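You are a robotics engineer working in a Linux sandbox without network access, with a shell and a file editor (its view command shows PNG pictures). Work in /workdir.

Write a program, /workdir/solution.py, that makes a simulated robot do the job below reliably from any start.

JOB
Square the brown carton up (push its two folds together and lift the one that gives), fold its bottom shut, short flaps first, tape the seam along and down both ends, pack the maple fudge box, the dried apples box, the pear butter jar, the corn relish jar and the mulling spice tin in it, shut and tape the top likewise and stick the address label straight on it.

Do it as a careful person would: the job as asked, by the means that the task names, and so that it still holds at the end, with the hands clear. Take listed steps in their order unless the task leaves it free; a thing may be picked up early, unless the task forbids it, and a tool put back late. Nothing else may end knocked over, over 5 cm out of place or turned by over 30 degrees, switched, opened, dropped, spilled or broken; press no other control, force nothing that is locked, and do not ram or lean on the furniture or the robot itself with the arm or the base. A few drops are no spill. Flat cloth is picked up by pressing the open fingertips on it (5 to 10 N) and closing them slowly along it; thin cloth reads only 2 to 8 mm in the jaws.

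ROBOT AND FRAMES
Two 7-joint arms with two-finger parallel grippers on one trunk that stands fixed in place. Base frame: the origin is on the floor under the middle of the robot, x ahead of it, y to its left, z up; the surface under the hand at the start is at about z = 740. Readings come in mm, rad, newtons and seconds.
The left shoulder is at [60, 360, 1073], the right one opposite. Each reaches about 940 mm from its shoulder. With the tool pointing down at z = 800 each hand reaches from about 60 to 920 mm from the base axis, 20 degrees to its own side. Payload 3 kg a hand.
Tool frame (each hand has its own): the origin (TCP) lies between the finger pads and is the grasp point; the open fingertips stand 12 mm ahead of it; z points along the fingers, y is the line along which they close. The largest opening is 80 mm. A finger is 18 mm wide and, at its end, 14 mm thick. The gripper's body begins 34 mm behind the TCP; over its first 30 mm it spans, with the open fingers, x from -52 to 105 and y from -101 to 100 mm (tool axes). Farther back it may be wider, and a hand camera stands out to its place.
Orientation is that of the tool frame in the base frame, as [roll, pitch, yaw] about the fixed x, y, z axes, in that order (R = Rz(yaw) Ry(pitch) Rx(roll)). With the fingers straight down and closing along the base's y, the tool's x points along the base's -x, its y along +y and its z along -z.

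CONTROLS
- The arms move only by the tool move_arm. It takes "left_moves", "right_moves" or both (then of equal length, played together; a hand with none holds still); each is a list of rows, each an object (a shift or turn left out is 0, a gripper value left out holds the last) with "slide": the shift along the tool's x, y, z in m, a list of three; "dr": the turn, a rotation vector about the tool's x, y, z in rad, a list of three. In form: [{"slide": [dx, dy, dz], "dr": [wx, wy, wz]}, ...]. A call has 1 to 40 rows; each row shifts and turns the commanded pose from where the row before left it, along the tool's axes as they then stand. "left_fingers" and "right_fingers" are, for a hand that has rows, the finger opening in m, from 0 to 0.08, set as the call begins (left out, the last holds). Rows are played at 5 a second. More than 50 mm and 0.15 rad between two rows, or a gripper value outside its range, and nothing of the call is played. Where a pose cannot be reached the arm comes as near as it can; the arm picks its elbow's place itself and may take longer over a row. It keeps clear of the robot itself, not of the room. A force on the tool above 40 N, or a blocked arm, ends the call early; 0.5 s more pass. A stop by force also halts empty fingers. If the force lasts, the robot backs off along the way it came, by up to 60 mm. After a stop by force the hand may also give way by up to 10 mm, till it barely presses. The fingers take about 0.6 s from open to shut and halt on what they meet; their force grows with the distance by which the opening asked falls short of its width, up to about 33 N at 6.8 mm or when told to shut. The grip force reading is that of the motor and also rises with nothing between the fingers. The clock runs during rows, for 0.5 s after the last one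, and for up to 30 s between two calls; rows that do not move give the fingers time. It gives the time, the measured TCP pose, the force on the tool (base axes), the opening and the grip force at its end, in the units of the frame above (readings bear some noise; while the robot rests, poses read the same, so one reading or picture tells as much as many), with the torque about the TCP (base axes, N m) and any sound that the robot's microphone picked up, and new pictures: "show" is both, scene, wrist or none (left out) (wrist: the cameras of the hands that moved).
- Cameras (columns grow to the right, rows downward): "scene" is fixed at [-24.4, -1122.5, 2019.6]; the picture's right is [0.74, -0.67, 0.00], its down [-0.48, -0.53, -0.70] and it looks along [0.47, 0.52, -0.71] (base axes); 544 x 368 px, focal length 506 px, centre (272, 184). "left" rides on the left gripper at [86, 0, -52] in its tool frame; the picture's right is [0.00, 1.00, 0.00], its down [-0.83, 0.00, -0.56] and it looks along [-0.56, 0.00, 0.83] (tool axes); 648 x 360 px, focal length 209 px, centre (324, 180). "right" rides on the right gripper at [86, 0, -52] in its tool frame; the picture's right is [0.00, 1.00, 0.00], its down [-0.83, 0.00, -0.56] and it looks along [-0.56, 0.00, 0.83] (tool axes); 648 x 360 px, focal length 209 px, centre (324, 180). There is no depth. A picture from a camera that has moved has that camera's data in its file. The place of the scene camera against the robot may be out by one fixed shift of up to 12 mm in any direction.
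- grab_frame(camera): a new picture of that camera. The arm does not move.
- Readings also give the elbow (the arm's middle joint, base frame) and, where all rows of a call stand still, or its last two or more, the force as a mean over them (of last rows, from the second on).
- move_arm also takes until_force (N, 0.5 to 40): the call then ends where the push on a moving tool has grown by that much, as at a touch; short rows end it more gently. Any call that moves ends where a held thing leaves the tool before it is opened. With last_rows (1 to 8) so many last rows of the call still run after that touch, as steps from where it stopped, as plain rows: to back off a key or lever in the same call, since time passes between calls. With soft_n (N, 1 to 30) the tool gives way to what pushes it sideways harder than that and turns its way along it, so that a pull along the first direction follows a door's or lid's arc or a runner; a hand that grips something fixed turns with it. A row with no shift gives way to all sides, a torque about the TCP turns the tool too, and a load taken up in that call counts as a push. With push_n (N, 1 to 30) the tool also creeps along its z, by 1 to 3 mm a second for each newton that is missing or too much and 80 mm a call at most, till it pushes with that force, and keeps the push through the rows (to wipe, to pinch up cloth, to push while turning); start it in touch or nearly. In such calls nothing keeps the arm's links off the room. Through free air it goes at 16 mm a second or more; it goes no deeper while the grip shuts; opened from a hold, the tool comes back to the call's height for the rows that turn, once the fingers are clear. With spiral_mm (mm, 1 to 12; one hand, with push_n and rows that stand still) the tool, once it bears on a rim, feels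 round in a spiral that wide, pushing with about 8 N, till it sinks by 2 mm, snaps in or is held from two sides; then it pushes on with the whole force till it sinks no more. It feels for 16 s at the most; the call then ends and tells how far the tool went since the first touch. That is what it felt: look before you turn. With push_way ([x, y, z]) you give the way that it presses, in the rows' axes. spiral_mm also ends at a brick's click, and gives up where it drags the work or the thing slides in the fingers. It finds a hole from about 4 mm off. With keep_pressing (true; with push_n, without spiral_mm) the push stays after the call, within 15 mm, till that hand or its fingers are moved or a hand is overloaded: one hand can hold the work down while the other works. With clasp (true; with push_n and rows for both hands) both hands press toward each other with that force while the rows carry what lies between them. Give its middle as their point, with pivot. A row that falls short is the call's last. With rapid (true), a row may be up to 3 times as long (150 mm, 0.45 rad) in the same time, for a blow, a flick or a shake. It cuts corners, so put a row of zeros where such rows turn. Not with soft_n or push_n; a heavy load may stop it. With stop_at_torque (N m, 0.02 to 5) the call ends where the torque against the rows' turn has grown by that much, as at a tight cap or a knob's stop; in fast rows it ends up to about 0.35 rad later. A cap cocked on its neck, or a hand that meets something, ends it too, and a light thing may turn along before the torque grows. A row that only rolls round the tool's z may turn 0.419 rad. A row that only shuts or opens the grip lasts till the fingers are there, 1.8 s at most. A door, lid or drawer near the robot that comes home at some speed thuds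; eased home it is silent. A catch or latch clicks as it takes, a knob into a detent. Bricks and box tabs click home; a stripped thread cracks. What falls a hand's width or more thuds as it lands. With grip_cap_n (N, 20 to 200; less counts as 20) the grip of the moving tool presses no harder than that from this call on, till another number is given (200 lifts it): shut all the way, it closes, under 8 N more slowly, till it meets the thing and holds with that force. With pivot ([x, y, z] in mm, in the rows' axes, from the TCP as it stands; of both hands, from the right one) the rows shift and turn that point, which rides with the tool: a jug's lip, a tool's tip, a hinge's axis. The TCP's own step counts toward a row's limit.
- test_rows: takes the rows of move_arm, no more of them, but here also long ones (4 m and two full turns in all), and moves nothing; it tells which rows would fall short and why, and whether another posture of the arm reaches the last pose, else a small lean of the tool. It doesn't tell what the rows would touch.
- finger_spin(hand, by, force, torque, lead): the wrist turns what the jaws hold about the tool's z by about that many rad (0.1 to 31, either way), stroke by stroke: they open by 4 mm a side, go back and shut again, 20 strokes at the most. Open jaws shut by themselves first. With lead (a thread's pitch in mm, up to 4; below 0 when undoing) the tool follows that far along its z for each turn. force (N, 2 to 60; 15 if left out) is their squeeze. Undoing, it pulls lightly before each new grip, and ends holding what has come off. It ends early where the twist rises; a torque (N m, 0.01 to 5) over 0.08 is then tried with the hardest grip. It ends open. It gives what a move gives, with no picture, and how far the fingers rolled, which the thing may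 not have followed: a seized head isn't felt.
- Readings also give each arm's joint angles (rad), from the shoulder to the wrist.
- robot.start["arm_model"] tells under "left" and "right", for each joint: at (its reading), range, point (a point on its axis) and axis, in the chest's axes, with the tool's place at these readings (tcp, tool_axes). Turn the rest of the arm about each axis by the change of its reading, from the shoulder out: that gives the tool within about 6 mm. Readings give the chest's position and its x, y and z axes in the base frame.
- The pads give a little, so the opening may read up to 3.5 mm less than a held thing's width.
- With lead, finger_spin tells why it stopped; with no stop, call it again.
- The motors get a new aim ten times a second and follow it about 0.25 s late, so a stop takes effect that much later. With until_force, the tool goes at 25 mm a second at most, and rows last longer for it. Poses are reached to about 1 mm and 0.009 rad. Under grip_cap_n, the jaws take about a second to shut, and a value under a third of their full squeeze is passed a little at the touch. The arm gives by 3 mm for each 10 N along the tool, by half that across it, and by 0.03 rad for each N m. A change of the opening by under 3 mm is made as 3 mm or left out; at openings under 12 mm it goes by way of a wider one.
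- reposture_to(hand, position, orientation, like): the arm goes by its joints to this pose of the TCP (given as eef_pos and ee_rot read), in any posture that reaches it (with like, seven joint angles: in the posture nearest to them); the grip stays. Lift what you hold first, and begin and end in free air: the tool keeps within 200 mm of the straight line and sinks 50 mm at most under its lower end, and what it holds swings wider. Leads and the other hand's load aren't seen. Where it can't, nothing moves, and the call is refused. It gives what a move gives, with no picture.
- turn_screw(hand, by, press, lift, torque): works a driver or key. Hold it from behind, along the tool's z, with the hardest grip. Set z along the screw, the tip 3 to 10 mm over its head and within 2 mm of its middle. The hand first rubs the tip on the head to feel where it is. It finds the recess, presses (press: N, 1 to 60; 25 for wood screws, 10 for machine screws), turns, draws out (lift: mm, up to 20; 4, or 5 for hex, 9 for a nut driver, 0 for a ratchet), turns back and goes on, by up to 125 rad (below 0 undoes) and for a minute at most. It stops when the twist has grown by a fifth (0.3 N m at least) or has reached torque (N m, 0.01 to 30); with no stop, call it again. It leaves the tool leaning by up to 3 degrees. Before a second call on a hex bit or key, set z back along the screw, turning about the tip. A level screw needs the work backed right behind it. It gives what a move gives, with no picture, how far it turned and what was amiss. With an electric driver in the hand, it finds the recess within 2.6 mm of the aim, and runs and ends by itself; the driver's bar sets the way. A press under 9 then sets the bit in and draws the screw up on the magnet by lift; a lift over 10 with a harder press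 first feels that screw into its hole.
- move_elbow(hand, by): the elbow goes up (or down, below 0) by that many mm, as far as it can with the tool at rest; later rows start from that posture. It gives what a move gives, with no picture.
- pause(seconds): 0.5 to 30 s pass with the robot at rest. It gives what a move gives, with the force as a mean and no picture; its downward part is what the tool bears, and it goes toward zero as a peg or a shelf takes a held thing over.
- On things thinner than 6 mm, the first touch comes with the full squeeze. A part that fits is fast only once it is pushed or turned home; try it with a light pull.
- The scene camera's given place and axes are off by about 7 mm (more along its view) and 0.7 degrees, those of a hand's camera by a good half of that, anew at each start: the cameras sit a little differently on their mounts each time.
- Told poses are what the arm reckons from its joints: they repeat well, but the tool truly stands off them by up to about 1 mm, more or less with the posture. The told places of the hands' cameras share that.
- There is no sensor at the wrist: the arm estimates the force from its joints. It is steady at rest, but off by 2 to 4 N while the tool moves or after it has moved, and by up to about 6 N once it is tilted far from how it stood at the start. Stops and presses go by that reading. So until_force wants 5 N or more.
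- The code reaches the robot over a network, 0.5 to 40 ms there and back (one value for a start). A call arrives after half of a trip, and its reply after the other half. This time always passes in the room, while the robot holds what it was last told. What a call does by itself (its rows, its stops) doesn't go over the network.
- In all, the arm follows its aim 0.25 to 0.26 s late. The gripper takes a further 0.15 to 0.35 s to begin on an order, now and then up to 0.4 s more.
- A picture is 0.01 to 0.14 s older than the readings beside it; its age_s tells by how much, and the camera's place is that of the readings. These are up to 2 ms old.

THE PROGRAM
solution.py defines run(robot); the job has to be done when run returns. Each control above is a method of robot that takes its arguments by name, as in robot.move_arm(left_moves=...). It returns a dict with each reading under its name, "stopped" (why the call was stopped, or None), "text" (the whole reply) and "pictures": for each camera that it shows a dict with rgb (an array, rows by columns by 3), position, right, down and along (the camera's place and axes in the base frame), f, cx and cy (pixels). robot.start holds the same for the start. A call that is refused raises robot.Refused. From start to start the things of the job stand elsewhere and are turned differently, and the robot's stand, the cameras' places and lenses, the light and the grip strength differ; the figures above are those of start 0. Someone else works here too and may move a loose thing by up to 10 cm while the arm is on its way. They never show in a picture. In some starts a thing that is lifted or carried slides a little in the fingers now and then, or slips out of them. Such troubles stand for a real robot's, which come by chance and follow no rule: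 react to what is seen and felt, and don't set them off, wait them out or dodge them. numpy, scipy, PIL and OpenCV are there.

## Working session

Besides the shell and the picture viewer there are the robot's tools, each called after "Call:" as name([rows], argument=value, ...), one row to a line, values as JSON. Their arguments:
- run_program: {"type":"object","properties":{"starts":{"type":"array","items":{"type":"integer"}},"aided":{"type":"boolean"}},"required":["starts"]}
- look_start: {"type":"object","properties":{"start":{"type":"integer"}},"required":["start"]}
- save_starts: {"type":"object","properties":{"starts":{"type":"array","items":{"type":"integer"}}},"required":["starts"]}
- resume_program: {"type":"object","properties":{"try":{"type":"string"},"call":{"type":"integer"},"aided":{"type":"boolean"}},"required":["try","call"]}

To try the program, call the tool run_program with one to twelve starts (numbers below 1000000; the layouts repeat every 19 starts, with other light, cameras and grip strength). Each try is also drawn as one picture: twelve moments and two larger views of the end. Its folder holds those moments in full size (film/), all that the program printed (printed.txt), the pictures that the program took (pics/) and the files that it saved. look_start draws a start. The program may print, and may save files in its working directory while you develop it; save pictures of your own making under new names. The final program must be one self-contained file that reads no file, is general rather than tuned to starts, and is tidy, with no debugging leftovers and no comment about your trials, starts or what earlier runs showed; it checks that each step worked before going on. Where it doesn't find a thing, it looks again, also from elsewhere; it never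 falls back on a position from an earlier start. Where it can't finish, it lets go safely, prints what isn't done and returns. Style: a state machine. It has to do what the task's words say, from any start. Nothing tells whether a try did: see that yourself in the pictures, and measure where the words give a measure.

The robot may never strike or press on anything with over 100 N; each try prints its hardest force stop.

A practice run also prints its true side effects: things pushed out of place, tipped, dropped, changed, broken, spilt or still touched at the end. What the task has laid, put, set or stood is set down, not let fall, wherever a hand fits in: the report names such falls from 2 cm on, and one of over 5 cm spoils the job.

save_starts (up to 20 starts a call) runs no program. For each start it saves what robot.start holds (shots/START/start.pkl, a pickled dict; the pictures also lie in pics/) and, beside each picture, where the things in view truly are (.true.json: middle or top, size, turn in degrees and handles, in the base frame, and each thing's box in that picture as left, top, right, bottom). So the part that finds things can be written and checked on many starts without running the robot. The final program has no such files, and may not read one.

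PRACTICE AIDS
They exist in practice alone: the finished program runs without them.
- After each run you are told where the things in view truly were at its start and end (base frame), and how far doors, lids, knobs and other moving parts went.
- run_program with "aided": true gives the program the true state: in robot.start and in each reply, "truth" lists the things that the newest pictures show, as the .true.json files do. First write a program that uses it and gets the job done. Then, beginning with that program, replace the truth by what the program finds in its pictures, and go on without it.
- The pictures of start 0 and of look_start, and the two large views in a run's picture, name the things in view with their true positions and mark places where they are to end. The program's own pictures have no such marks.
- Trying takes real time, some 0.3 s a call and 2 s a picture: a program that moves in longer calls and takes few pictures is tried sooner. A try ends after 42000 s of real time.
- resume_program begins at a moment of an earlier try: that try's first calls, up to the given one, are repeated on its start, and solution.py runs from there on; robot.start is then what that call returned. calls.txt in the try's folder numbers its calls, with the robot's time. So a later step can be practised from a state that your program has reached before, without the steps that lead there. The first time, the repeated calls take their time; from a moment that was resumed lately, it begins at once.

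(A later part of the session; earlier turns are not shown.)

```bash
cd /workdir; cat src/45_body.py; cat src/50_plan.py; cat /tmp/a.py
```

```text
# ---------------------------------------------------------------- the robot

REST = {LEFT: Pose((520, 330, 1060), down(0)), RIGHT: Pose((540, -480, 1060), down(0))}
REST_JOINTS = np.radians([0, 0, 0, 130, 0, 50, 0])
MIDDLE_YAW = {LEFT: -75.0, RIGHT: 50.0}
YAW_RANGE = 150.0


class Trouble(Exception):
    """A step did not work as planned."""


class Body:
    """The two arms, moved along poses given in the base frame."""

    def __init__(self, robot):
        self.robot = robot
        self.state = robot.start
        self.aim = {hand: self.pose(hand) for hand in HANDS}
        chest = Pose(robot.start["chest position"])
        self.chain = {hand: Chain(robot.start["arm_model"][hand], chest) for hand in HANDS}

    def pose(self, hand):
        R = Rotation.from_euler("xyz", self.state[hand + "_ee_rot"]).as_matrix()
        return Pose(self.state[hand + "_eef_pos"], R)

    def force(self, hand):
        return np.array(self.state[hand + "_contact_force"])

    def width(self, hand):
        return self.state[hand + "_width"]

    def joints(self, hand):
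        return np.array(self.state[hand + "_joint angles"])

    def heard(self, sound):
        return any(line.startswith("heard") and sound in line for line in self.state["text"].split("\n"))

    def reaches(self, hand, pose):
        if abs(wrap(look_yaw(pose) - MIDDLE_YAW[hand])) > YAW_RANGE:
            return False
        return self.chain[hand].solve(pose, REST_JOINTS) is not None

    def solids(self, hand):
        """The gripper, then the wrist and the forearm."""
        tool = self.pose(hand)
        points = self.chain[hand].forward(self.joints(hand))[1]
        forearm = points[3] - points[5]
        return hand_solids(self.width(hand), tool) + [
            drum(0, 0, 55, -270, -100, tool),
            drum(0, 0, 70, -70, np.linalg.norm(forearm), Pose(points[5], axes(forearm, EZ)))]

    def settle(self, *hands):
        """In free air, takes the measured poses as the commanded ones."""
        for hand in hands:
            self.aim[hand] = self.pose(hand)

    def play(self, tracks, fingers=None, **options):
        """Plays one pose a row for each hand; gives False if a touch that was asked for ended it."""
        count = len(next(iter(tracks.values())))
        for first in range(0, count, 40):
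            call = dict(options)
            for hand, poses in tracks.items():
                steps = [a.inv() @ b for a, b in zip([self.aim[hand]] + poses[first:], poses[first:first + 40])]
                call[hand + "_moves"] = [{"slide": (step.p / 1000).tolist(),
                                          "dr": Rotation.from_matrix(step.R).as_rotvec().tolist()}
                                         for step in steps]
                self.aim[hand] = poses[first + len(steps) - 1]
                if fingers and hand in fingers and first == 0:
                    call[hand + "_fingers"] = fingers[hand] / 1000
            self.state = self.robot.move_arm(**call)
            short = "short by" in self.state["text"]
            if short or self.state["stopped"]:
                self.settle(*tracks)
                if short or "until_force" not in options:
                    raise Trouble("a move was cut short: %s" % (self.state["stopped"] or "out of reach"))
                return False
        return True

    def follow(self, paths, step=40.0, swing=8.0, **options):
        """Moves hands through equally many waypoints, by step mm and swing degrees a row at most."""
        tracks = {hand: [] for hand in paths}
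        last = {hand: self.aim[hand] for hand in paths}
        for waypoints in zip(*paths.values()):
            gaps = [last[hand].gap(pose) for hand, pose in zip(paths, waypoints)]
            rows = max(1, *(math.ceil(max(mm / step, deg / swing) - 1e-6) for mm, deg in gaps))
            for hand, pose in zip(paths, waypoints):
                tracks[hand] += [last[hand].toward(pose, (i + 1) / rows) for i in range(rows)]
                last[hand] = pose
        return self.play(tracks, **options)

    def go(self, hand, *poses, opening=None, **options):
        fingers = None if opening is None else {hand: opening}
        return self.follow({hand: poses}, fingers=fingers, **options)

    def shift(self, hand, by, **options):
        return self.go(hand, self.aim[hand].moved(by), **options)

    def route(self, hand, pose, height):
        """Waypoints up to a height, over and down to a pose, the wrist turning the way it can."""
        start = self.aim[hand]
        first = start.raised(max(start.p[2], height))
        last = pose.raised(max(pose.p[2], height))
        a, b = (wrap(look_yaw(end) - MIDDLE_YAW[hand]) for end in (start, pose))
        halfway = first.swung(first.p, EZ, (b - a) / 2).toward(last.swung(last.p, EZ, (a - b) / 2), 0.5)
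        return [first, halfway, last, pose]

    def travel(self, poses, height, **options):
        """Takes one or both hands through free air to these poses."""
        self.follow({hand: self.route(hand, pose, height) for hand, pose in poses.items()}, **options)
        self.settle(*poses)

    def rest(self, hand, pose=None):
        """Goes by the joints to the usual posture, from free air."""
        pose = pose or REST[hand]
        like = self.chain[hand].solve(pose, REST_JOINTS)
        self.state = self.robot.reposture_to(
            hand=hand, position=pose.p.tolist(), like=(REST_JOINTS if like is None else like).tolist(),
            orientation=Rotation.from_matrix(pose.R).as_euler("xyz").tolist())
        self.settle(hand)

    def grip(self, hand, opening, **options):
        """Sets the opening with the hand at rest, and gives the width that results."""
        self.play({hand: [self.aim[hand]] * 3}, {hand: opening}, **options)
        return self.width(hand)


def look_yaw(pose):
    """The yaw that a hand faces, as down() takes it."""
    return yaw_of(pose.R[:, 1]) - 90


class Eyes:
    """The hands' cameras, corrected for their mounts and their colour casts."""

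    def __init__(self, body):
        self.body = body
        self.mount = {hand: Pose() for hand in HANDS}
        self.gain = {hand: np.ones(3) for hand in HANDS}

    def shoot(self, hand):
        picture = self.body.robot.grab_frame(camera=hand)["pictures"][hand]
        other = RIGHT if hand == LEFT else LEFT
        return hand, picture, self.body.solids(hand)[:8] + self.body.solids(other)

    def develop(self, shot):
        hand, picture, robot_parts = shot
        view = View(picture, self.mount[hand], self.gain[hand])
        view.cover(robot_parts)
        return view

    def look(self, *hands):
        return [self.develop(self.shoot(hand)) for hand in hands]

    def calibrate(self, shots, tools):
        """Takes shots of the table, each with its tool pose and opening; tells whether it worked."""
        views = [self.develop(shot) for shot in shots]
        mounts = find_mounts([(shot[0], view, *tool) for shot, view, tool in zip(shots, views, tools)])
        if mounts is None:
            return False
        grid = table_grid(np.arange(600, 900, 6), np.arange(-600, 280, 6), TABLE)
        for hand in HANDS:
            wood = np.vstack([view.read(view.rgb, grid)[view.read(view.free, grid) > 0]
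                              for shot, view in zip(shots, views) if shot[0] == hand])
            self.mount[hand] = self.mount[hand] @ mounts[hand]
            self.gain[hand] = self.gain[hand] * WOOD / np.median(wood, 0)
        return True


# ---------------------------------------------------------------- planning

FIRST_YAW, WORK_YAW = 125.0, 163.0
OVERHANG = 34.0
PARK_DEPTH, PACK_DEPTH = 22.0, 10.0
SPARE_OPENING = 14.0


def flat_room(frame):
    """The room that the lying carton and the fingers at its folds take."""
    return [block((-108, -132, 0), (258, 132, 160), frame), block((-135, -50, 0), (290, 50, 60), frame),
            block((-190, -105, 50), (-108, 105, 160), frame)]


def work_room(frame):
    """The room that the standing carton, its open flaps, the clasping hands and the gun take."""
    return [drum(0, 0, 136, 0, 270, frame), block((-104, -156, 45), (104, 156, 135), frame),
            block((-103, -195, 76), (103, 195, 200), frame), block((-18, -225, 0), (18, 225, 80), frame),
            block((-205, -32, 45), (-100, 32, 200), frame)]


def open_carton(frame):
    """The carton as it stands while it is packed."""
    carton = Carton(frame, 90)
    carton.upper, carton.lower = [-78, 0, -78, 0], SHUT
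    return carton.solids(frame)


def choose_site(room, feeder, xs, ys, yaw):
    """The site nearest to the first x and y whose room is clear of the feeder."""
    sites = [level(x, y, TABLE, yaw) for x in xs for y in ys]
    return min(sites, key=lambda site: abs(site.p[0] - xs[0]) + abs(site.p[1] - ys[0])
               - 8 * clearance(room(site), feeder, 12.0))


def drag_path(start, goal, obstacles):
    """Frames that take the flat carton to its site, as clear of other things as can be."""
    def path_by(shares):
        shift = (goal.p - start.p) * (*shares[:2], 0)
        return [start, level(*(start.p + shift), start.yaw + shares[2] * wrap(goal.yaw - start.yaw)), goal]

    def cost(path):
        frames = [a.toward(b, t) for a, b in zip(path, path[1:]) for t in (0.1, 0.3, 0.5, 0.7, 1)]
        gaps = [clearance([block((-106, -131, 0), (256, 131, 14), f)], obstacles, 25.0) for f in frames]
        return sum((25 - gap) ** 2 for gap in gaps) + sum(a.gap(b)[0] for a, b in zip(path, path[1:]))

    return min((path_by(shares) for shares in itertools.product((0.5, 0, 1), repeat=3)), key=cost)[1:]


def grasp_pose(good, frame, yaw, pitch, depth):
    """The tool pose that takes a good standing at a frame, the fingers depth mm down its sides."""
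    return tips_at(frame.at(0, 0, good.height - depth / 2), down(yaw, pitch), inset=depth / 2)


def grasp_room(good, pose, obstacles):
    """The clearance of the open hand as it comes down to a grasp."""
    opening = good.width + SPARE_OPENING
    return min(clearance(hand_solids(opening, pose.moved(EZ * up)), obstacles, 12.0) for up in (0, 35))


def grasps(body, hand, good, frame, obstacles, pitches, depth, facing):
    """The clear and reachable grasps (yaw, pitch) of a good, those near a facing first."""
    yaws = facing + np.arange(0, 360, 15) if good.round else (frame.yaw, frame.yaw + 180)
    options = []
    for yaw, pitch in itertools.product(yaws, pitches):
        room = grasp_room(good, grasp_pose(good, frame, yaw, pitch, depth), obstacles)
        if room > 1.5:
            options.append((abs(wrap(yaw - facing)) / 30 + abs(pitch) / 4 - room, yaw, pitch))
    for _, yaw, pitch in sorted(options):
        pose = grasp_pose(good, frame, yaw, pitch, depth)
        if body.reaches(hand, pose) and body.reaches(hand, pose.moved(EZ * 70)):
            yield yaw, pitch


# Where each good goes in the carton: x, y and the pitch of the hand that puts it there.
# The boxes fill one row; the round things come down beside them.
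SLOTS = {"maple fudge box": (-56, 24, 14), "dried apples box": (59, 23, 12),
         "pear butter jar": (-62, -25, 14), "corn relish jar": (62, -25, 14),
         "mulling spice tin": (-1, -21, -10)}


class Layout:
    """What stands where on the table, and where the work is done."""

    def __init__(self, body, edges, label, gun, flat, goods):
        self.body = body
        self.front, self.left = edges
        self.label, self.gun, self.flat, self.goods = label, gun, flat, goods
        feeder = feeder_solids(label)
        self.flat_site = choose_site(flat_room, feeder, self.front + 131 - OVERHANG - np.arange(0, 25, 8),
                                     np.arange(-125, -200, -10), -90)
        nearest = self.front + 76
        self.work_site = choose_site(work_room, feeder, np.arange(max(nearest, 636), nearest - 1, -5),
                                     np.arange(-70, -160, -5), WORK_YAW)
        self.kept_free = flat_room(self.flat_site) + work_room(self.work_site)

    @property
    def area(self):
        return self.front, 950, -500, self.left

    def obstacles(self, but=None):
        """What stands on the table, the standing carton aside."""
        solids = feeder_solids(self.label) + gun_solids(self.gun)
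        for good in self.goods:
            if good is not but and good.frame and not good.packed:
                solids += good.solids(good.frame)
        if self.flat:
            solids.append(block((-106, -131, 0), (256, 131, 13), self.flat))
        return solids

    def packing_grasp(self, good, frame, obstacles):
        """The yaw at which the left hand takes a good standing at a frame for packing, or None."""
        pitch = SLOTS[good.name][2]
        options = grasps(self.body, LEFT, good, frame, obstacles, [pitch], PACK_DEPTH, WORK_YAW + 90)
        return next(options, (None,))[0]

    def is_ready(self, good, frame):
        """Whether a good at this frame is out of the way and can be packed from there."""
        later = feeder_solids(self.label) + open_carton(self.work_site)
        return (clearance(good.solids(frame), self.kept_free) > 8
                and self.packing_grasp(good, frame, later) is not None)

    def free_spots(self, good, obstacles):
        """Places with room round them, each with the good's length across the carton's seam."""
        margin = good.length / 2 + 15
        for x in np.arange(self.front + good.width / 2 + 22, 860, 15):
            for y in np.arange(self.left - margin, -100, -15):
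                spot = level(x, y, TABLE, WORK_YAW + 90)
                room = block((-good.length / 2 - 10, -good.width / 2 - 26, 0),
                             (good.length / 2 + 10, good.width / 2 + 26, 80), spot)
                if clearance([room], obstacles, 1.0) > 0:
                    yield spot

    def parking_move(self, good, extra=()):
        """How to bring a good to a place where it is ready: (hand, yaw, pitch, spot, yaw there)."""
        obstacles = self.obstacles(but=good) + list(extra)
        spots = list(self.free_spots(good, obstacles))
        clear = [spot for spot in spots if clearance(good.solids(spot), self.kept_free) > 10]
        aside = self.work_site.at(40, -330, 0)
        clear.sort(key=lambda spot: np.linalg.norm((spot.p - aside) * (0.6, 1, 0)))
        spots.sort(key=lambda spot: np.linalg.norm(spot.p - (self.front + 100, 0, TABLE)))
        for hand, places in ((LEFT, clear), (RIGHT, spots)):
            options = grasps(self.body, hand, good, good.frame, obstacles, (0, 10, 20, 30),
                             PARK_DEPTH, -40 if hand == LEFT else 30)
            for yaw, pitch in itertools.islice(options, 2):
                for spot in places[:60]:
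                    spot = spot if hand == LEFT else level(*spot.p, 0)
                    pose = grasp_pose(good, spot, spot.yaw, pitch, PARK_DEPTH)
                    if (grasp_room(good, pose, obstacles) > 6 and self.body.reaches(hand, pose)
                            and (hand == RIGHT or self.is_ready(good, spot))):
                        return hand, yaw, pitch, spot
        return None
from dev import truth0
exec(open('vis.py').read().replace('[1-4]*','[1-5]*'))
S0=pickle.load(open('shots/0/start.pkl','rb'))
class R: start=S0
body=Body(R)
ims=[]
for i in range(19):
    T=truth0(i); c=pickle.load(open(f'shots/{i}/start.pkl','rb'))['pictures']['left']; t0=time.time()
    fr=lambda n:level(*T[n]['centre'][:2],740,T[n]['yaw'])
    goods=the_goods()
    for g in goods: g.frame=fr(g.name)
    V=[View(p) for p in pickle.load(open(f'shots/{i}/start.pkl','rb'))['pictures'].values()]
    for v in V: v.rgb*=WOOD/np.median(v.read(v.rgb,table_grid(np.arange(600,900,6),np.arange(-400,200,6),740)).reshape(-1,3)[lambda:0 or slice(None)] if 0 else (lambda a:a[a.sum(1)>0])(v.read(v.rgb,table_grid(np.arange(600,900,6),np.arange(-400,200,6),740)).reshape(-1,3)),0)
    e=find_table_edges(V); e=(round(e[0]/50)*50-10,round(e[1]/50)*50)
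    L=Layout(body,e,fr('address label')@level(0,0,0,90)@Pose((-57,0,0)),level(720,-760,740,0),fr('brown carton'),goods)
    o=[i,e,L.flat_site.p[:2],L.work_site.p[:2],round(clearance(work_room(L.work_site),feeder_solids(L.label))),round(clearance(flat_room(L.flat_site),feeder_solids(L.label)))]
    for k in range(12):
        todo=[g for g in goods if not L.is_ready(g,g.frame)]
        if not todo: break
        todo.sort(key=lambda g:-g.frame.p[1])
        for g in todo:
            m=L.parking_move(g)
            if m: o.append('%s%s%d'%(g.name[:2],m[0][0].upper(),m[2])); g.frame=m[3]; break
        else: o.append('STUCK %s'%[(g.name[:2],g.frame.p[:2]) for g in todo]); break
    print(*o,round(time.time()-t0),flush=True)
    pickle.dump((e,L.flat_site.p,L.work_site.p),open(f'/tmp/site{i}.pkl','wb'))
    im=np.full((200,330,3),255,np.uint8); P=lambda p:np.c_[(480-p[:,1])/2.7,(1010-p[:,0])/2.7].astype(np.int32)
    for ss,col in ((L.kept_free,(200,200,200)),(L.obstacles(),(0,120,0)),([block((e[0],-900,0),(1200,e[1],1))],(0,0,0))):
        for s in ss: cv2.polylines(im,[cv2.convexHull(P(s.corners))],True,col)
    cv2.putText(im,str(i),(3,14),0,0.5,(0,0,0)); ims.append(im)
save(ims,4)
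```

```bash
cd /workdir; for f in ex.py e0.py e1.py e2.py e3.py e4.py e5.py; do echo "#### $f"; cat $f; done
```

```text
#### ex.py

def tp(name):
    t=TRUTH[name]; return level(*t['centre'],t['yaw'])
def tilted(yaw,tilt):
    """camera looks toward yaw, fingers tilted toward yaw by tilt"""
    return turn(np.cross(heading(yaw),EZ),tilt)@down(yaw)
def shift_item(b,h,name,to,yaw=None):
    it=tp(name); y=wrap(it.yaw,180) if 'box' in name else -20
    g=Pose(it.p+vec(0,0,5),down(y))
    b.go(h,g.raised(900),g,opening=80); b.grip(h,0,grip_cap_n=20)
    t=Pose((*to,g.p[2]+1),down(0))
    b.go(h,g.raised(880),t.raised(880),t); b.grip(h,80,grip_cap_n=200); b.go(h,t.raised(900))
def start(robot):
    b=Body(robot)
    for t in robot.start.get('truth',[]): TRUTH[t['name']]=t
    return b
CAMR=np.column_stack([[0,1,0],unit([-.827,0,-.563]),unit([-.563,0,.827])])
def lookat(cam,target,dn):
    al=unit(vec(*target)-cam); dn=vec(*dn); dn=unit(dn-al*(dn@al)); rt=np.cross(dn,al)
    R=np.column_stack([rt,dn,al])@CAMR.T
    return Pose(vec(*cam)-R@vec(86,0,-52),R)
ROLLER=vec(235,-33,0)
GRIP=Pose((48,0,0),down(0))
def gun_at(c,s,lean):
    s=unit(s); u=-EZ*math.cos(math.radians(lean))-s*math.sin(math.radians(lean)); w=np.cross(EZ,s)
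    R=np.column_stack([u,np.cross(w,u),w])
    return Pose(vec(*c)-R@ROLLER,R)@GRIP
def gun_pose():
    t=TRUTH['red tape gun']; return level(*t['handles'][0],t['yaw'])
def show_gun(b,cam):
    b.picture(cam); t=b.seen.get('red tape gun')
    say('#%d gun'%NCALL[0],t and (t['centre'],t['yaw'],t['tilt'],t['handles']), t and (b.pose(RIGHT).inv()@vec(*t['centre']),b.pose(RIGHT).inv()@vec(*t['handles'][0])),b.width(RIGHT),[n for n in b.seen if 'tape' in n])
def drag(b,to):
    c=tp('brown carton'); G=Pose((110,0,0),down(90))
    g=(c@G); t=to@G
    b.go(RIGHT,g.raised(900),g.raised(775),opening=80)
    b.go(RIGHT,g.raised(757),step=4)
    b.go(RIGHT,t.raised(757),step=12,swing=3)
    b.go(RIGHT,t.raised(800))
def place(point,R,at):
    return Pose(vec(*at)-R@vec(*point),R)
def where(tag=''):
    say('     ',' '.join('%s%s'%(short(n),np.array(t['pivot']).astype(int)) for n,t in TRUTH.items() if 'pivot' in t and 'bottom' in n))
def leaning(inward,tilt,roll=0):
    """fingers pointing down and toward inward, camera below/outside; roll turns about the fingers"""
    return tilted(yaw_of(inward),tilt)@turn(EZ,roll)
TIP=(0,0,4)
def short_pose(B,top,end,d,h,tilt=55):
    return place(TIP,leaning(-end*B.R[:,0],tilt),B.at(end*(106.75-d),0,top-4+h))
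def long_pose(B,top,side,d,h,tilt=55,x=0):
    return place(TIP,leaning(-side*B.R[:,1],tilt),B.at(x,side*(76.75-d),top+h))
def rows_for(b,hand,poses):
    rows,last=[],b.aim[hand]
    for P in poses:
        s=last.inv()@P; rows.append({"slide":(s.p/1000).tolist(),"dr":Rotation.from_matrix(s.R).as_rotvec().tolist()}); last=P
    return {hand+'_moves':rows}
def test(b,hand,poses):
    r=b.robot.test_rows(**rows_for(b,hand,poses)); NCALL[0]+=1; say('test:',r['text'][:400])
def gt(b):
    b.picture(RIGHT); t=b.seen.get('red tape gun')
    if t: say('     gun in hand',b.pose(RIGHT).inv()@vec(*t['centre']))
#### e0.py
B0=level(644,-110,740,125); B=level(650,-100,740,155); top=186.5
def span(h,y=-42):
    return place((0,0,12),down(yaw_of(B.R[:,1])),B.at(0,y,top+h))
def hook(b,r,x=62,tilt=28):
    s,c=math.sin(math.radians(b)),math.cos(math.radians(b))
    return place((9,0,12),tilted(yaw_of(-B.R[:,0]),tilt),B.at(x,-76.75+r*s-1.75*c+40,top+r*c+1.75*s))
def near(b,r,tilt=78,x=-28):
    s,c=math.sin(math.radians(b)),math.cos(math.radians(b))
    return place((9,0,12),leaning(-B.R[:,1],tilt),B.at(x,76.75-r*s+1.75*c,top+r*c+1.75*s))
def rol(x,h,lean): return gun_at(B.at(x,0,top+h),B.R[:,0],lean)
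def tapes(b,*cams):
    for c in cams:
        b.picture(c); say('  #%d'%NCALL[0],c,[t for n,t in b.seen.items() if 'tape' in n and 'gun' not in n])
def st(b,tag):
    G=b.pose(RIGHT)@GRIP.inv(); say('#%d'%NCALL[0],tag,B.inv()@(G@ROLLER)-vec(0,0,top),B.R.T@b.force(RIGHT),B.R.T@b.force(LEFT),b.width(RIGHT))
def turn_it(b):
    G=lambda F,h: F@Pose((0,76.75,top+h),down(0))
    b.follow({LEFT:[short_pose(B0,top,1,-70,130,30)],RIGHT:[short_pose(B0,top,-1,-50,130,30)]})
    b.go(RIGHT,G(B0,120),opening=40); b.go(RIGHT,G(B0,60),step=15); b.grip(RIGHT,0)
    b.go(RIGHT,G(B0,63),G(B0.toward(B,.5),63),G(B,63),G(B,60),step=10,swing=4); b.grip(RIGHT,40)
    b.go(RIGHT,G(B,120)); tell(b,'turned','scene')
def close_long(b):
    b.follow({LEFT:[span(125).moved(B.R[:,0]*120)],RIGHT:[near(-50,170,40)]},fingers={LEFT:80,RIGHT:70})
    b.follow({LEFT:[span(120),span(55)],RIGHT:[near(-30,100,65),near(-22,72)]})
    b.go(LEFT,span(-6),step=8); tell(b,'span','scene')
    b.go(RIGHT,*[near(*p) for p in ((0,66),(15,64),(30,62),(45,58),(62,52,82),(78,46,86),(94,42,89))],step=5)
    b.go(LEFT,span(60),span(120),step=20)
    b.go(LEFT,hook(-8,125),hook(-14,66))
    b.go(LEFT,*[hook(*p).moved(B.R[:,1]*min(4,p[0]/3)) for p in ((0,64),(20,60),(45,52),(70,44),(92,40))],step=6)
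    P=b.aim[RIGHT].moved(vec(0,0,8)+B.R[:,1]*3); b.go(RIGHT,P,P.moved(B.R[:,1]*70))
    b.go(LEFT,b.aim[LEFT].moved(vec(0,0,-8)),step=4); tell(b,'held','scene',LEFT); say(b.force(LEFT)); where()
def get_gun(b):
    b.go(RIGHT,b.aim[RIGHT].moved(vec(0,-80,120)))
    b.repose(RIGHT,Pose((600,-520,1000),down(0)),np.radians([-10,0,0,130,0,50,-10]))
    b.go(RIGHT,Pose((650,-600,1000),down(0)),opening=55); b.picture(RIGHT)
    G=gun_pose(); g=G@GRIP
    b.go(RIGHT,g.raised(880),g.raised(820)); b.go(RIGHT,g,step=15); b.grip(RIGHT,0)
    b.go(RIGHT,g.raised(790),step=4); b.go(RIGHT,g.raised(850),step=8)
    p1=Pose((650,-520,1060),down(0))
    b.go(RIGHT,p1,step=14,swing=3)
    p2=p1.swung(p1.p,EX,75); b.go(RIGHT,p2,swing=4)
    b.go(RIGHT,rol(-190,30,-15),rol(-140,-55,-22),swing=4,step=16); gt(b)
def true_B(b,end='bottom'):
    global B
    P={short(n):vec(*t['pivot']) for n,t in TRUTH.items() if 'pivot' in t and 'flap' in n}
    e=end[0]; k,f=P['k'+e],P['f'+e]
    y=unit(f-k); x=turn(EZ,-90+2.3)@y; c=(k+f)/2
    if 'l'+e in P and 'r'+e in P and abs(yaw_of(P['l'+e]-P['r'+e])-yaw_of(x))<5: x=unit(P['l'+e]-P['r'+e])
    B=level(c[0],c[1],740,yaw_of(x)); say('B',B.p,B.yaw)
def hold2(h,x=60,y=-62,tilt=55): return place((9,0,12),leaning(B.R[:,1],tilt),B.at(x,y,top+h))
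def pick_gun(b):
    b.go(RIGHT,Pose((650,-600,1000),down(0)),opening=55); b.picture(RIGHT)
    for k in range(3):
        G=gun_pose(); g=G@GRIP
        b.go(RIGHT,g.raised(820),opening=55); b.go(RIGHT,g,step=15); b.grip(RIGHT,0)
        b.go(RIGHT,g.raised(790),step=4); b.go(RIGHT,g.raised(800),step=8)
        b.picture(RIGHT); c=b.pose(RIGHT).inv()@vec(*b.seen['red tape gun']['centre']); say('in hand',c)
        if abs(c[2])<4: break
        b.go(RIGHT,g,step=6); b.grip(RIGHT,55); b.go(RIGHT,g.raised(850)); b.picture(RIGHT)
    p1=Pose((650,-520,1060),down(0))
    b.go(RIGHT,g.raised(850),p1,step=14,swing=3)
    p2=p1.swung(p1.p,EX,75); b.go(RIGHT,p2,swing=4)
    b.go(RIGHT,rol(-190,30,-15),rol(-140,-55,-22),swing=4,step=16); gt(b)
#### e1.py
import pickle
def run(robot):
    b=start(robot); data=[]
    V=[((620,150,1010,0,0),(620,-380,1010,0,0)),
       ((700,130,960,-80,-20),(700,-480,960,-80,-20)),
       ((620,-20,960,60,5),(700,-450,960,80,5))]
    for l,r in V:
        b.follow({h:[Pose(p[:3],tilted(p[3],p[4]))] for h,p in ((LEFT,l),(RIGHT,r))},step=45,swing=8)
        for h in HANDS:
            c=b.picture(h); data.append(dict(c,hand=h,tool=(b.pose(h).p,b.pose(h).R),width=b.width(h)))
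    pickle.dump(dict(views=data,truth=TRUTH),open('survey.pkl','wb'))
#### e2.py
def clasp_pose(C,side,theta,phi,gap):
    """C: frame at the middle of the clasp; side +1 is the right hand's wall"""
    y=C.R[:,1]; R=turn(y,-theta)@leaning(-side*y,90-phi)
    return place((0,0,12),R,C.p+side*y*(78.5+gap+9*abs(math.sin(math.radians(phi)))))
def clasp(b,keys,F,**o):
    return b.follow({h:[clasp_pose(F.moved(vec(0,0,z)),s,t,p,g) for z,t,p,g in keys] for h,s in ((LEFT,-1),(RIGHT,1))},**o)
def roll_keys(g,z0=130):
    K=[(z0+40,0,25,g)]
    for t in range(10,181,10):
        K.append((np.interp(t,[0,40,100,180],[z0+40,190,180,186.5-z0+40]),t,np.interp(t,[0,80,180],[25,-22,-35]),g))
    return K
def sync(b,*hands):
    for h in hands: b.aim[h]=b.pose(h)
def gun_back(b,G):
    p1=Pose((650,-520,1060),down(0)); p2=p1.swung(p1.p,EX,75); g=G@GRIP
    b.go(RIGHT,p2,step=20,swing=4); b.go(RIGHT,p1,swing=4); b.go(RIGHT,g.raised(850),step=20,swing=4); sync(b,RIGHT)
    b.go(RIGHT,g.raised(785),step=12); b.go(RIGHT,g.raised(770),step=4); b.grip(RIGHT,55); b.go(RIGHT,g.raised(950))
def fs(b,tag): say('#%d'%NCALL[0],tag,B.R.T@b.force(LEFT),B.R.T@b.force(RIGHT))
def flip(b):
    F=B
    clasp(b,[(330,0,60,90)],F,fingers={LEFT:80,RIGHT:80}); sync(b,*HANDS)
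    clasp(b,[(200,0,35,50),(130,0,25,12)],F); sync(b,*HANDS); fs(b,'before')
    clasp(b,[(130,0,25,-3)],F,step=3); fs(b,'clasp'); tell(b,'','scene')
    K=roll_keys(-3)
    for i in (0,5,10,15):
        clasp(b,K[i:i+5],F,step=12,swing=4); fs(b,K[i:i+5][-1][1]); tell(b,'','scene')
    clasp(b,[(57,180,-35,-3)],F,step=6); fs(b,'down')
    clasp(b,[(57,180,-35,10)],F,step=4); clasp(b,[(120,180,-35,60),(260,180,-50,110)],F); tell(b,'done','scene')
def flip2(b,F0,F1,z0=135,g=-4):
    both=lambda F,z,t,p,g:{h:clasp_pose(F.moved(vec(0,0,z)),s,t,p,g) for h,s in ((LEFT,-1),(RIGHT,1))}
    def run_(keys,**o):
        ps=[both(*k) for k in keys]; return b.follow({h:[p[h] for p in ps] for h in HANDS},**o)
    run_([(F0,z0,0,13,12)],step=10); sync(b,*HANDS)
    run_([(F0,z0,0,13,g)],step=4); fs(b,'clasp')
    run_([(F0,z0+40,0,13,g)],step=6); tell(b,'up','scene')
    z1=186.5-z0
    K=[(F0.toward(F1,min(1,t/60)),np.interp(t,[0,40,100,180],[z0+40,190,180,z1+40]),t,np.interp(t,[0,90],[13,-13]),g) for t in range(10,181,10)]
    run_(K,step=12,swing=4); fs(b,'rolled'); tell(b,'','scene')
    run_([(F1,z1,180,-13,g)],step=6); fs(b,'down')
    run_([(F1,z1,180,-13,10)],step=4); run_([(F1,130,180,-25,50),(F1,300,180,-55,110)]); tell(b,'done','scene')
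#### e3.py
def sc(b): return math.sin(math.radians(b)),math.cos(math.radians(b))
def out_pose(side,b,r,tilt=15):
    s,c=sc(b); edge=np.interp(b,[-100,-50],[-9,9])
    return place((edge,0,12),leaning(-side*B.R[:,1],tilt),B.at(0,side*(76.75-r*s-1.75*c),top-1.75+r*c-1.75*s))
SIDES=((LEFT,-1),(RIGHT,1))
def fold_out(b,last=-150):
    b.follow({h:[Pose(B.at(0,s*220,330),down(-15))] for h,s in SIDES},fingers={LEFT:60,RIGHT:60})
    b.follow({h:[out_pose(s,6,130)] for h,s in SIDES}); sync(b,*HANDS)
    b.follow({h:[out_pose(s,8,60)] for h,s in SIDES},step=15)
    for keys in (((0,60),(-20,58),(-45,55),(-70,52),(-90,50)),((-105,48),(-120,46)),((-135,45),),((last,45),)):
        b.follow({h:[out_pose(s,*k) for k in keys] for h,s in SIDES},step=6); fs(b,keys[-1]); tell(b,'',RIGHT)
    b.follow({h:[out_pose(s,*k) for k in ((-120,50),(-90,55),(-60,70),(-50,130))] for h,s in SIDES},step=10); tell(b,'out','scene',LEFT,RIGHT)
HEIGHT={'maple fudge box':36,'dried apples box':44,'pear butter jar':47,'corn relish jar':47,'mulling spice tin':40}
WIDTH={'maple fudge box':48,'dried apples box':50,'pear butter jar':48,'corn relish jar':48,'mulling spice tin':54}
def pack(b,name,x,y,end,pitch,over=9,lean=0,off=0):
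    """end=+1: camera at the near end"""
    it=tp(name); h=LEFT
    ty=B.yaw-180 if end>0 else B.yaw-360
    py=(it.yaw if 'box' in name else ty); py=ty+wrap(py-ty,180)
    pt=(0,0,12-over/2)
    g=place(pt,tilted(py,pitch-lean),vec(*it.p[:2],740+HEIGHT[name]-over/2)-heading(py)*off)
    mid=Pose((600,150,1000),down((py+ty)/2))
    b.go(h,Pose((600,200,1000),down(-100)),g.raised(900),opening=WIDTH[name]+22); sync(b,h); b.go(h,g.raised(820),g,step=15); w=b.grip(h,0,grip_cap_n=20)
    t=place(pt,tilted(ty,pitch),B.at(x,y,0)); z=822+abs(pitch)*0.25
    b.go(h,g.raised(830),step=10); b.go(h,g.raised(980),t.raised(980),step=25); sync(b,h)
    b.go(h,t.raised(860),step=20); b.go(h,t.raised(z),step=6); say(name,w,b.width(h),b.force(h),b.pose(h).p[2]-z)
    b.grip(h,WIDTH[name]+4,grip_cap_n=200); b.go(h,t.raised(860),step=10); b.go(h,t.raised(1000))
    b.picture(h); s=b.seen.get(name); say('  ->',s and (B.inv()@vec(*s['centre']),s['yaw'],s['tilt']),b.seen.get('brown carton',{}).get('centre'))
#### e4.py
ROLLER=vec(238,-33,0)
def sflap(end,b,r,tilt):
    s,c=sc(b)
    return place((-9,0,12) if b<90-tilt else (9,0,12),leaning(-end*B.R[:,0],tilt),B.at(end*(106.75-r*s+1.75*c),0,top-5.75+r*c+1.75*s))
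def lflap(side,b,r,tilt,x=-28):
    s,c=sc(b); edge=np.interp(b-(90-tilt),[-8,8],[-9,9])
    return place((edge,0,12),leaning(-side*B.R[:,1],tilt),B.at(x,side*(76.75-r*s+1.75*c),top-1.75+r*c+1.75*s))
def top_short(b):
    T={LEFT:(1,12),RIGHT:(-1,4)}
    b.follow({LEFT:[Pose((520,150,1080),down(-100)),sflap(1,-10,150,12)],RIGHT:[Pose((680,-300,1080),down(80)),sflap(-1,-10,150,4)]},fingers={LEFT:50,RIGHT:50}); sync(b,*HANDS)
    b.follow({h:[sflap(e,-14,60,t)] for h,(e,t) in T.items()},step=15)
    for keys in (((0,58),(20,56),(45,50),(70,42),(90,34)),((105,30),(120,30))):
        b.follow({h:[sflap(e,*k,t) for k in keys] for h,(e,t) in T.items()},step=6); fs(b,keys[-1]); tell(b,'',RIGHT)
    b.follow({h:[sflap(e,*k,t) for k in ((90,28),(40,40),(-10,80),(-15,150))] for h,(e,t) in T.items()},step=15); tell(b,'short',RIGHT,LEFT)
def top_long(b):
    b.go(RIGHT,Pose(B.at(-40,220,300),down(75)),opening=70)
    b.follow({LEFT:[span(125).moved(B.R[:,0]*60),span(120),span(55)],RIGHT:[lflap(1,-70,190,40),lflap(1,-95,120,55),lflap(1,-98,58,60)]},fingers={LEFT:80,RIGHT:70}); sync(b,*HANDS)
    b.go(LEFT,span(-6),step=8); tell(b,'span',LEFT,'scene'); fs(b,'')
    b.go(RIGHT,*[lflap(1,*p) for p in ((-75,56,62),(-50,58,68),(-25,62,74),(0,66,78),(15,64,78),(30,62,78),(45,58,78),(62,52,82),(78,46,86),(94,42,89))],step=6); fs(b,'near')
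    b.go(LEFT,span(60),span(120),step=20); tell(b,'',LEFT)
    b.go(LEFT,lflap(-1,-40,170,20,20),lflap(-1,-95,120,50,20),lflap(-1,-98,58,55,20))
    b.go(LEFT,*[lflap(-1,*p,55,20) for p in ((-75,56),(-50,56),(-25,58),(0,60),(25,58),(50,52))],step=8); fs(b,'far')
    b.go(LEFT,lflap(-1,0,80,50,20),lflap(-1,-10,130,30,20),hook(-8,125)); tell(b,'',LEFT)
    b.go(LEFT,hook(-20,66))
    b.go(LEFT,*[hook(*p).moved(B.R[:,1]*min(4,p[0]/3)) for p in ((0,64),(20,60),(45,52),(70,44),(92,40))],step=6)
    P=b.aim[RIGHT].moved(vec(0,0,8)+B.R[:,1]*3); b.go(RIGHT,P,P.moved(B.R[:,1]*70))
    b.go(LEFT,b.aim[LEFT].moved(vec(0,0,-8)),step=4); tell(b,'held','scene',LEFT); fs(b,'')
#### e5.py
def roller_at(b): return B.inv()@((b.pose(RIGHT)@GRIP.inv())@ROLLER)-vec(0,0,top)
def bear(b,x,h,lean,way,want):
    """advances the roller until it lags behind its aim; returns the aim that presses as wanted"""
    way=vec(*way); at=vec(x,h)
    for k in range(7):
        b.go(RIGHT,rol(*at,lean),step=3); r=roller_at(b)[[0,2]]; lag=(at-r)@way
        say('#%d bear'%NCALL[0],at,r,round(lag,1),B.R.T@b.force(RIGHT),b.width(RIGHT))
        if lag>0.55*want: return at+way*(want-lag)
        at=at+way*3
def tape(b):
    b.go(RIGHT,rol(-190,40,-15),rol(-140,-52,-22),swing=4,step=16); sync(b,RIGHT); gt(b)
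    x,_=bear(b,-117,-52,-22,(1,0),4.5)
    b.go(RIGHT,*[rol(*p) for p in ((x,-50,-22),(x,-4,-22),(x,9,-22),(x+6,16,-18),(x+16,16,-10))],step=4,swing=3)
    _,h=bear(b,x+16,9,-10,(0,-1),3.3)
    b.go(RIGHT,rol(x+110,h,-10),step=5); st(b,'half')
    b.go(LEFT,b.aim[LEFT].moved(vec(0,0,35)+B.R[:,0]*20),step=8); sync(b,LEFT)
    b.go(LEFT,b.aim[LEFT].moved(B.R[:,0]*20-B.R[:,1]*140),opening=20)
    b.go(LEFT,hold2(40,x=30,y=-110),hold2(12,x=30)); b.go(LEFT,hold2(-5,x=30),step=4); fs(b,'hold2')
    e=x+116+120.5
    b.go(RIGHT,*[rol(*p) for p in ((e-80,h,0),(e-40,h,12),(e-16,h+1,22),(e-3,h+1,30),(e+7,2,40),(e+8,-8,50),(e+5,-15,55))],step=4,swing=3); st(b,'corner')
    x2,_=bear(b,e-4,-16,55,(-1,0),3.5)
    b.go(RIGHT,rol(x2,-56,55),step=4); st(b,'w')
    for L in (44,39,35,31):
        b.go(RIGHT,rol(x2+(44-L)*.3,-56,L),swing=2); st(b,'tilt %d'%L)
        if 'snap' in b.state['text']: break
    b.go(RIGHT,rol(150,-56,L),step=5); b.go(RIGHT,rol(200,0,30),step=12)
    b.go(LEFT,b.aim[LEFT].moved(vec(0,0,40)),step=8); b.go(LEFT,Pose((560,200,1100),down(-60)))
    b.go(RIGHT,rol(180,100,20),rol(0,100,0),rol(-150,100,0),step=25)
def pick_gun2(b):
    global GRIP
    b.go(RIGHT,b.aim[RIGHT].moved(vec(0,-30,200)))
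    b.repose(RIGHT,Pose((600,-520,1000),down(0)),np.radians([-10,0,0,130,0,50,-10]))
    b.go(RIGHT,Pose((650,-600,1000),down(0)),opening=55); b.picture(RIGHT); G0=gun_pose()
    for k in range(3):
        G=gun_pose(); g=G@GRIP
        b.go(RIGHT,g.raised(820),opening=55); sync(b,RIGHT); b.go(RIGHT,g,step=15); b.grip(RIGHT,0,grip_cap_n=200)
        b.go(RIGHT,g.raised(800),step=5)
        b.picture(RIGHT); c=b.pose(RIGHT).inv()@vec(*b.seen['red tape gun']['centre']); say('in hand',c)
        if abs(c[2])<4: break
        b.go(RIGHT,g,step=6); b.grip(RIGHT,55); b.go(RIGHT,g.raised(850)); b.picture(RIGHT)
    p1=Pose((650,-520,1060),down(0))
    b.go(RIGHT,g.raised(850),p1,step=14,swing=3)
    b.go(RIGHT,p1.swung(p1.p,EX,75),swing=4); return G0
```

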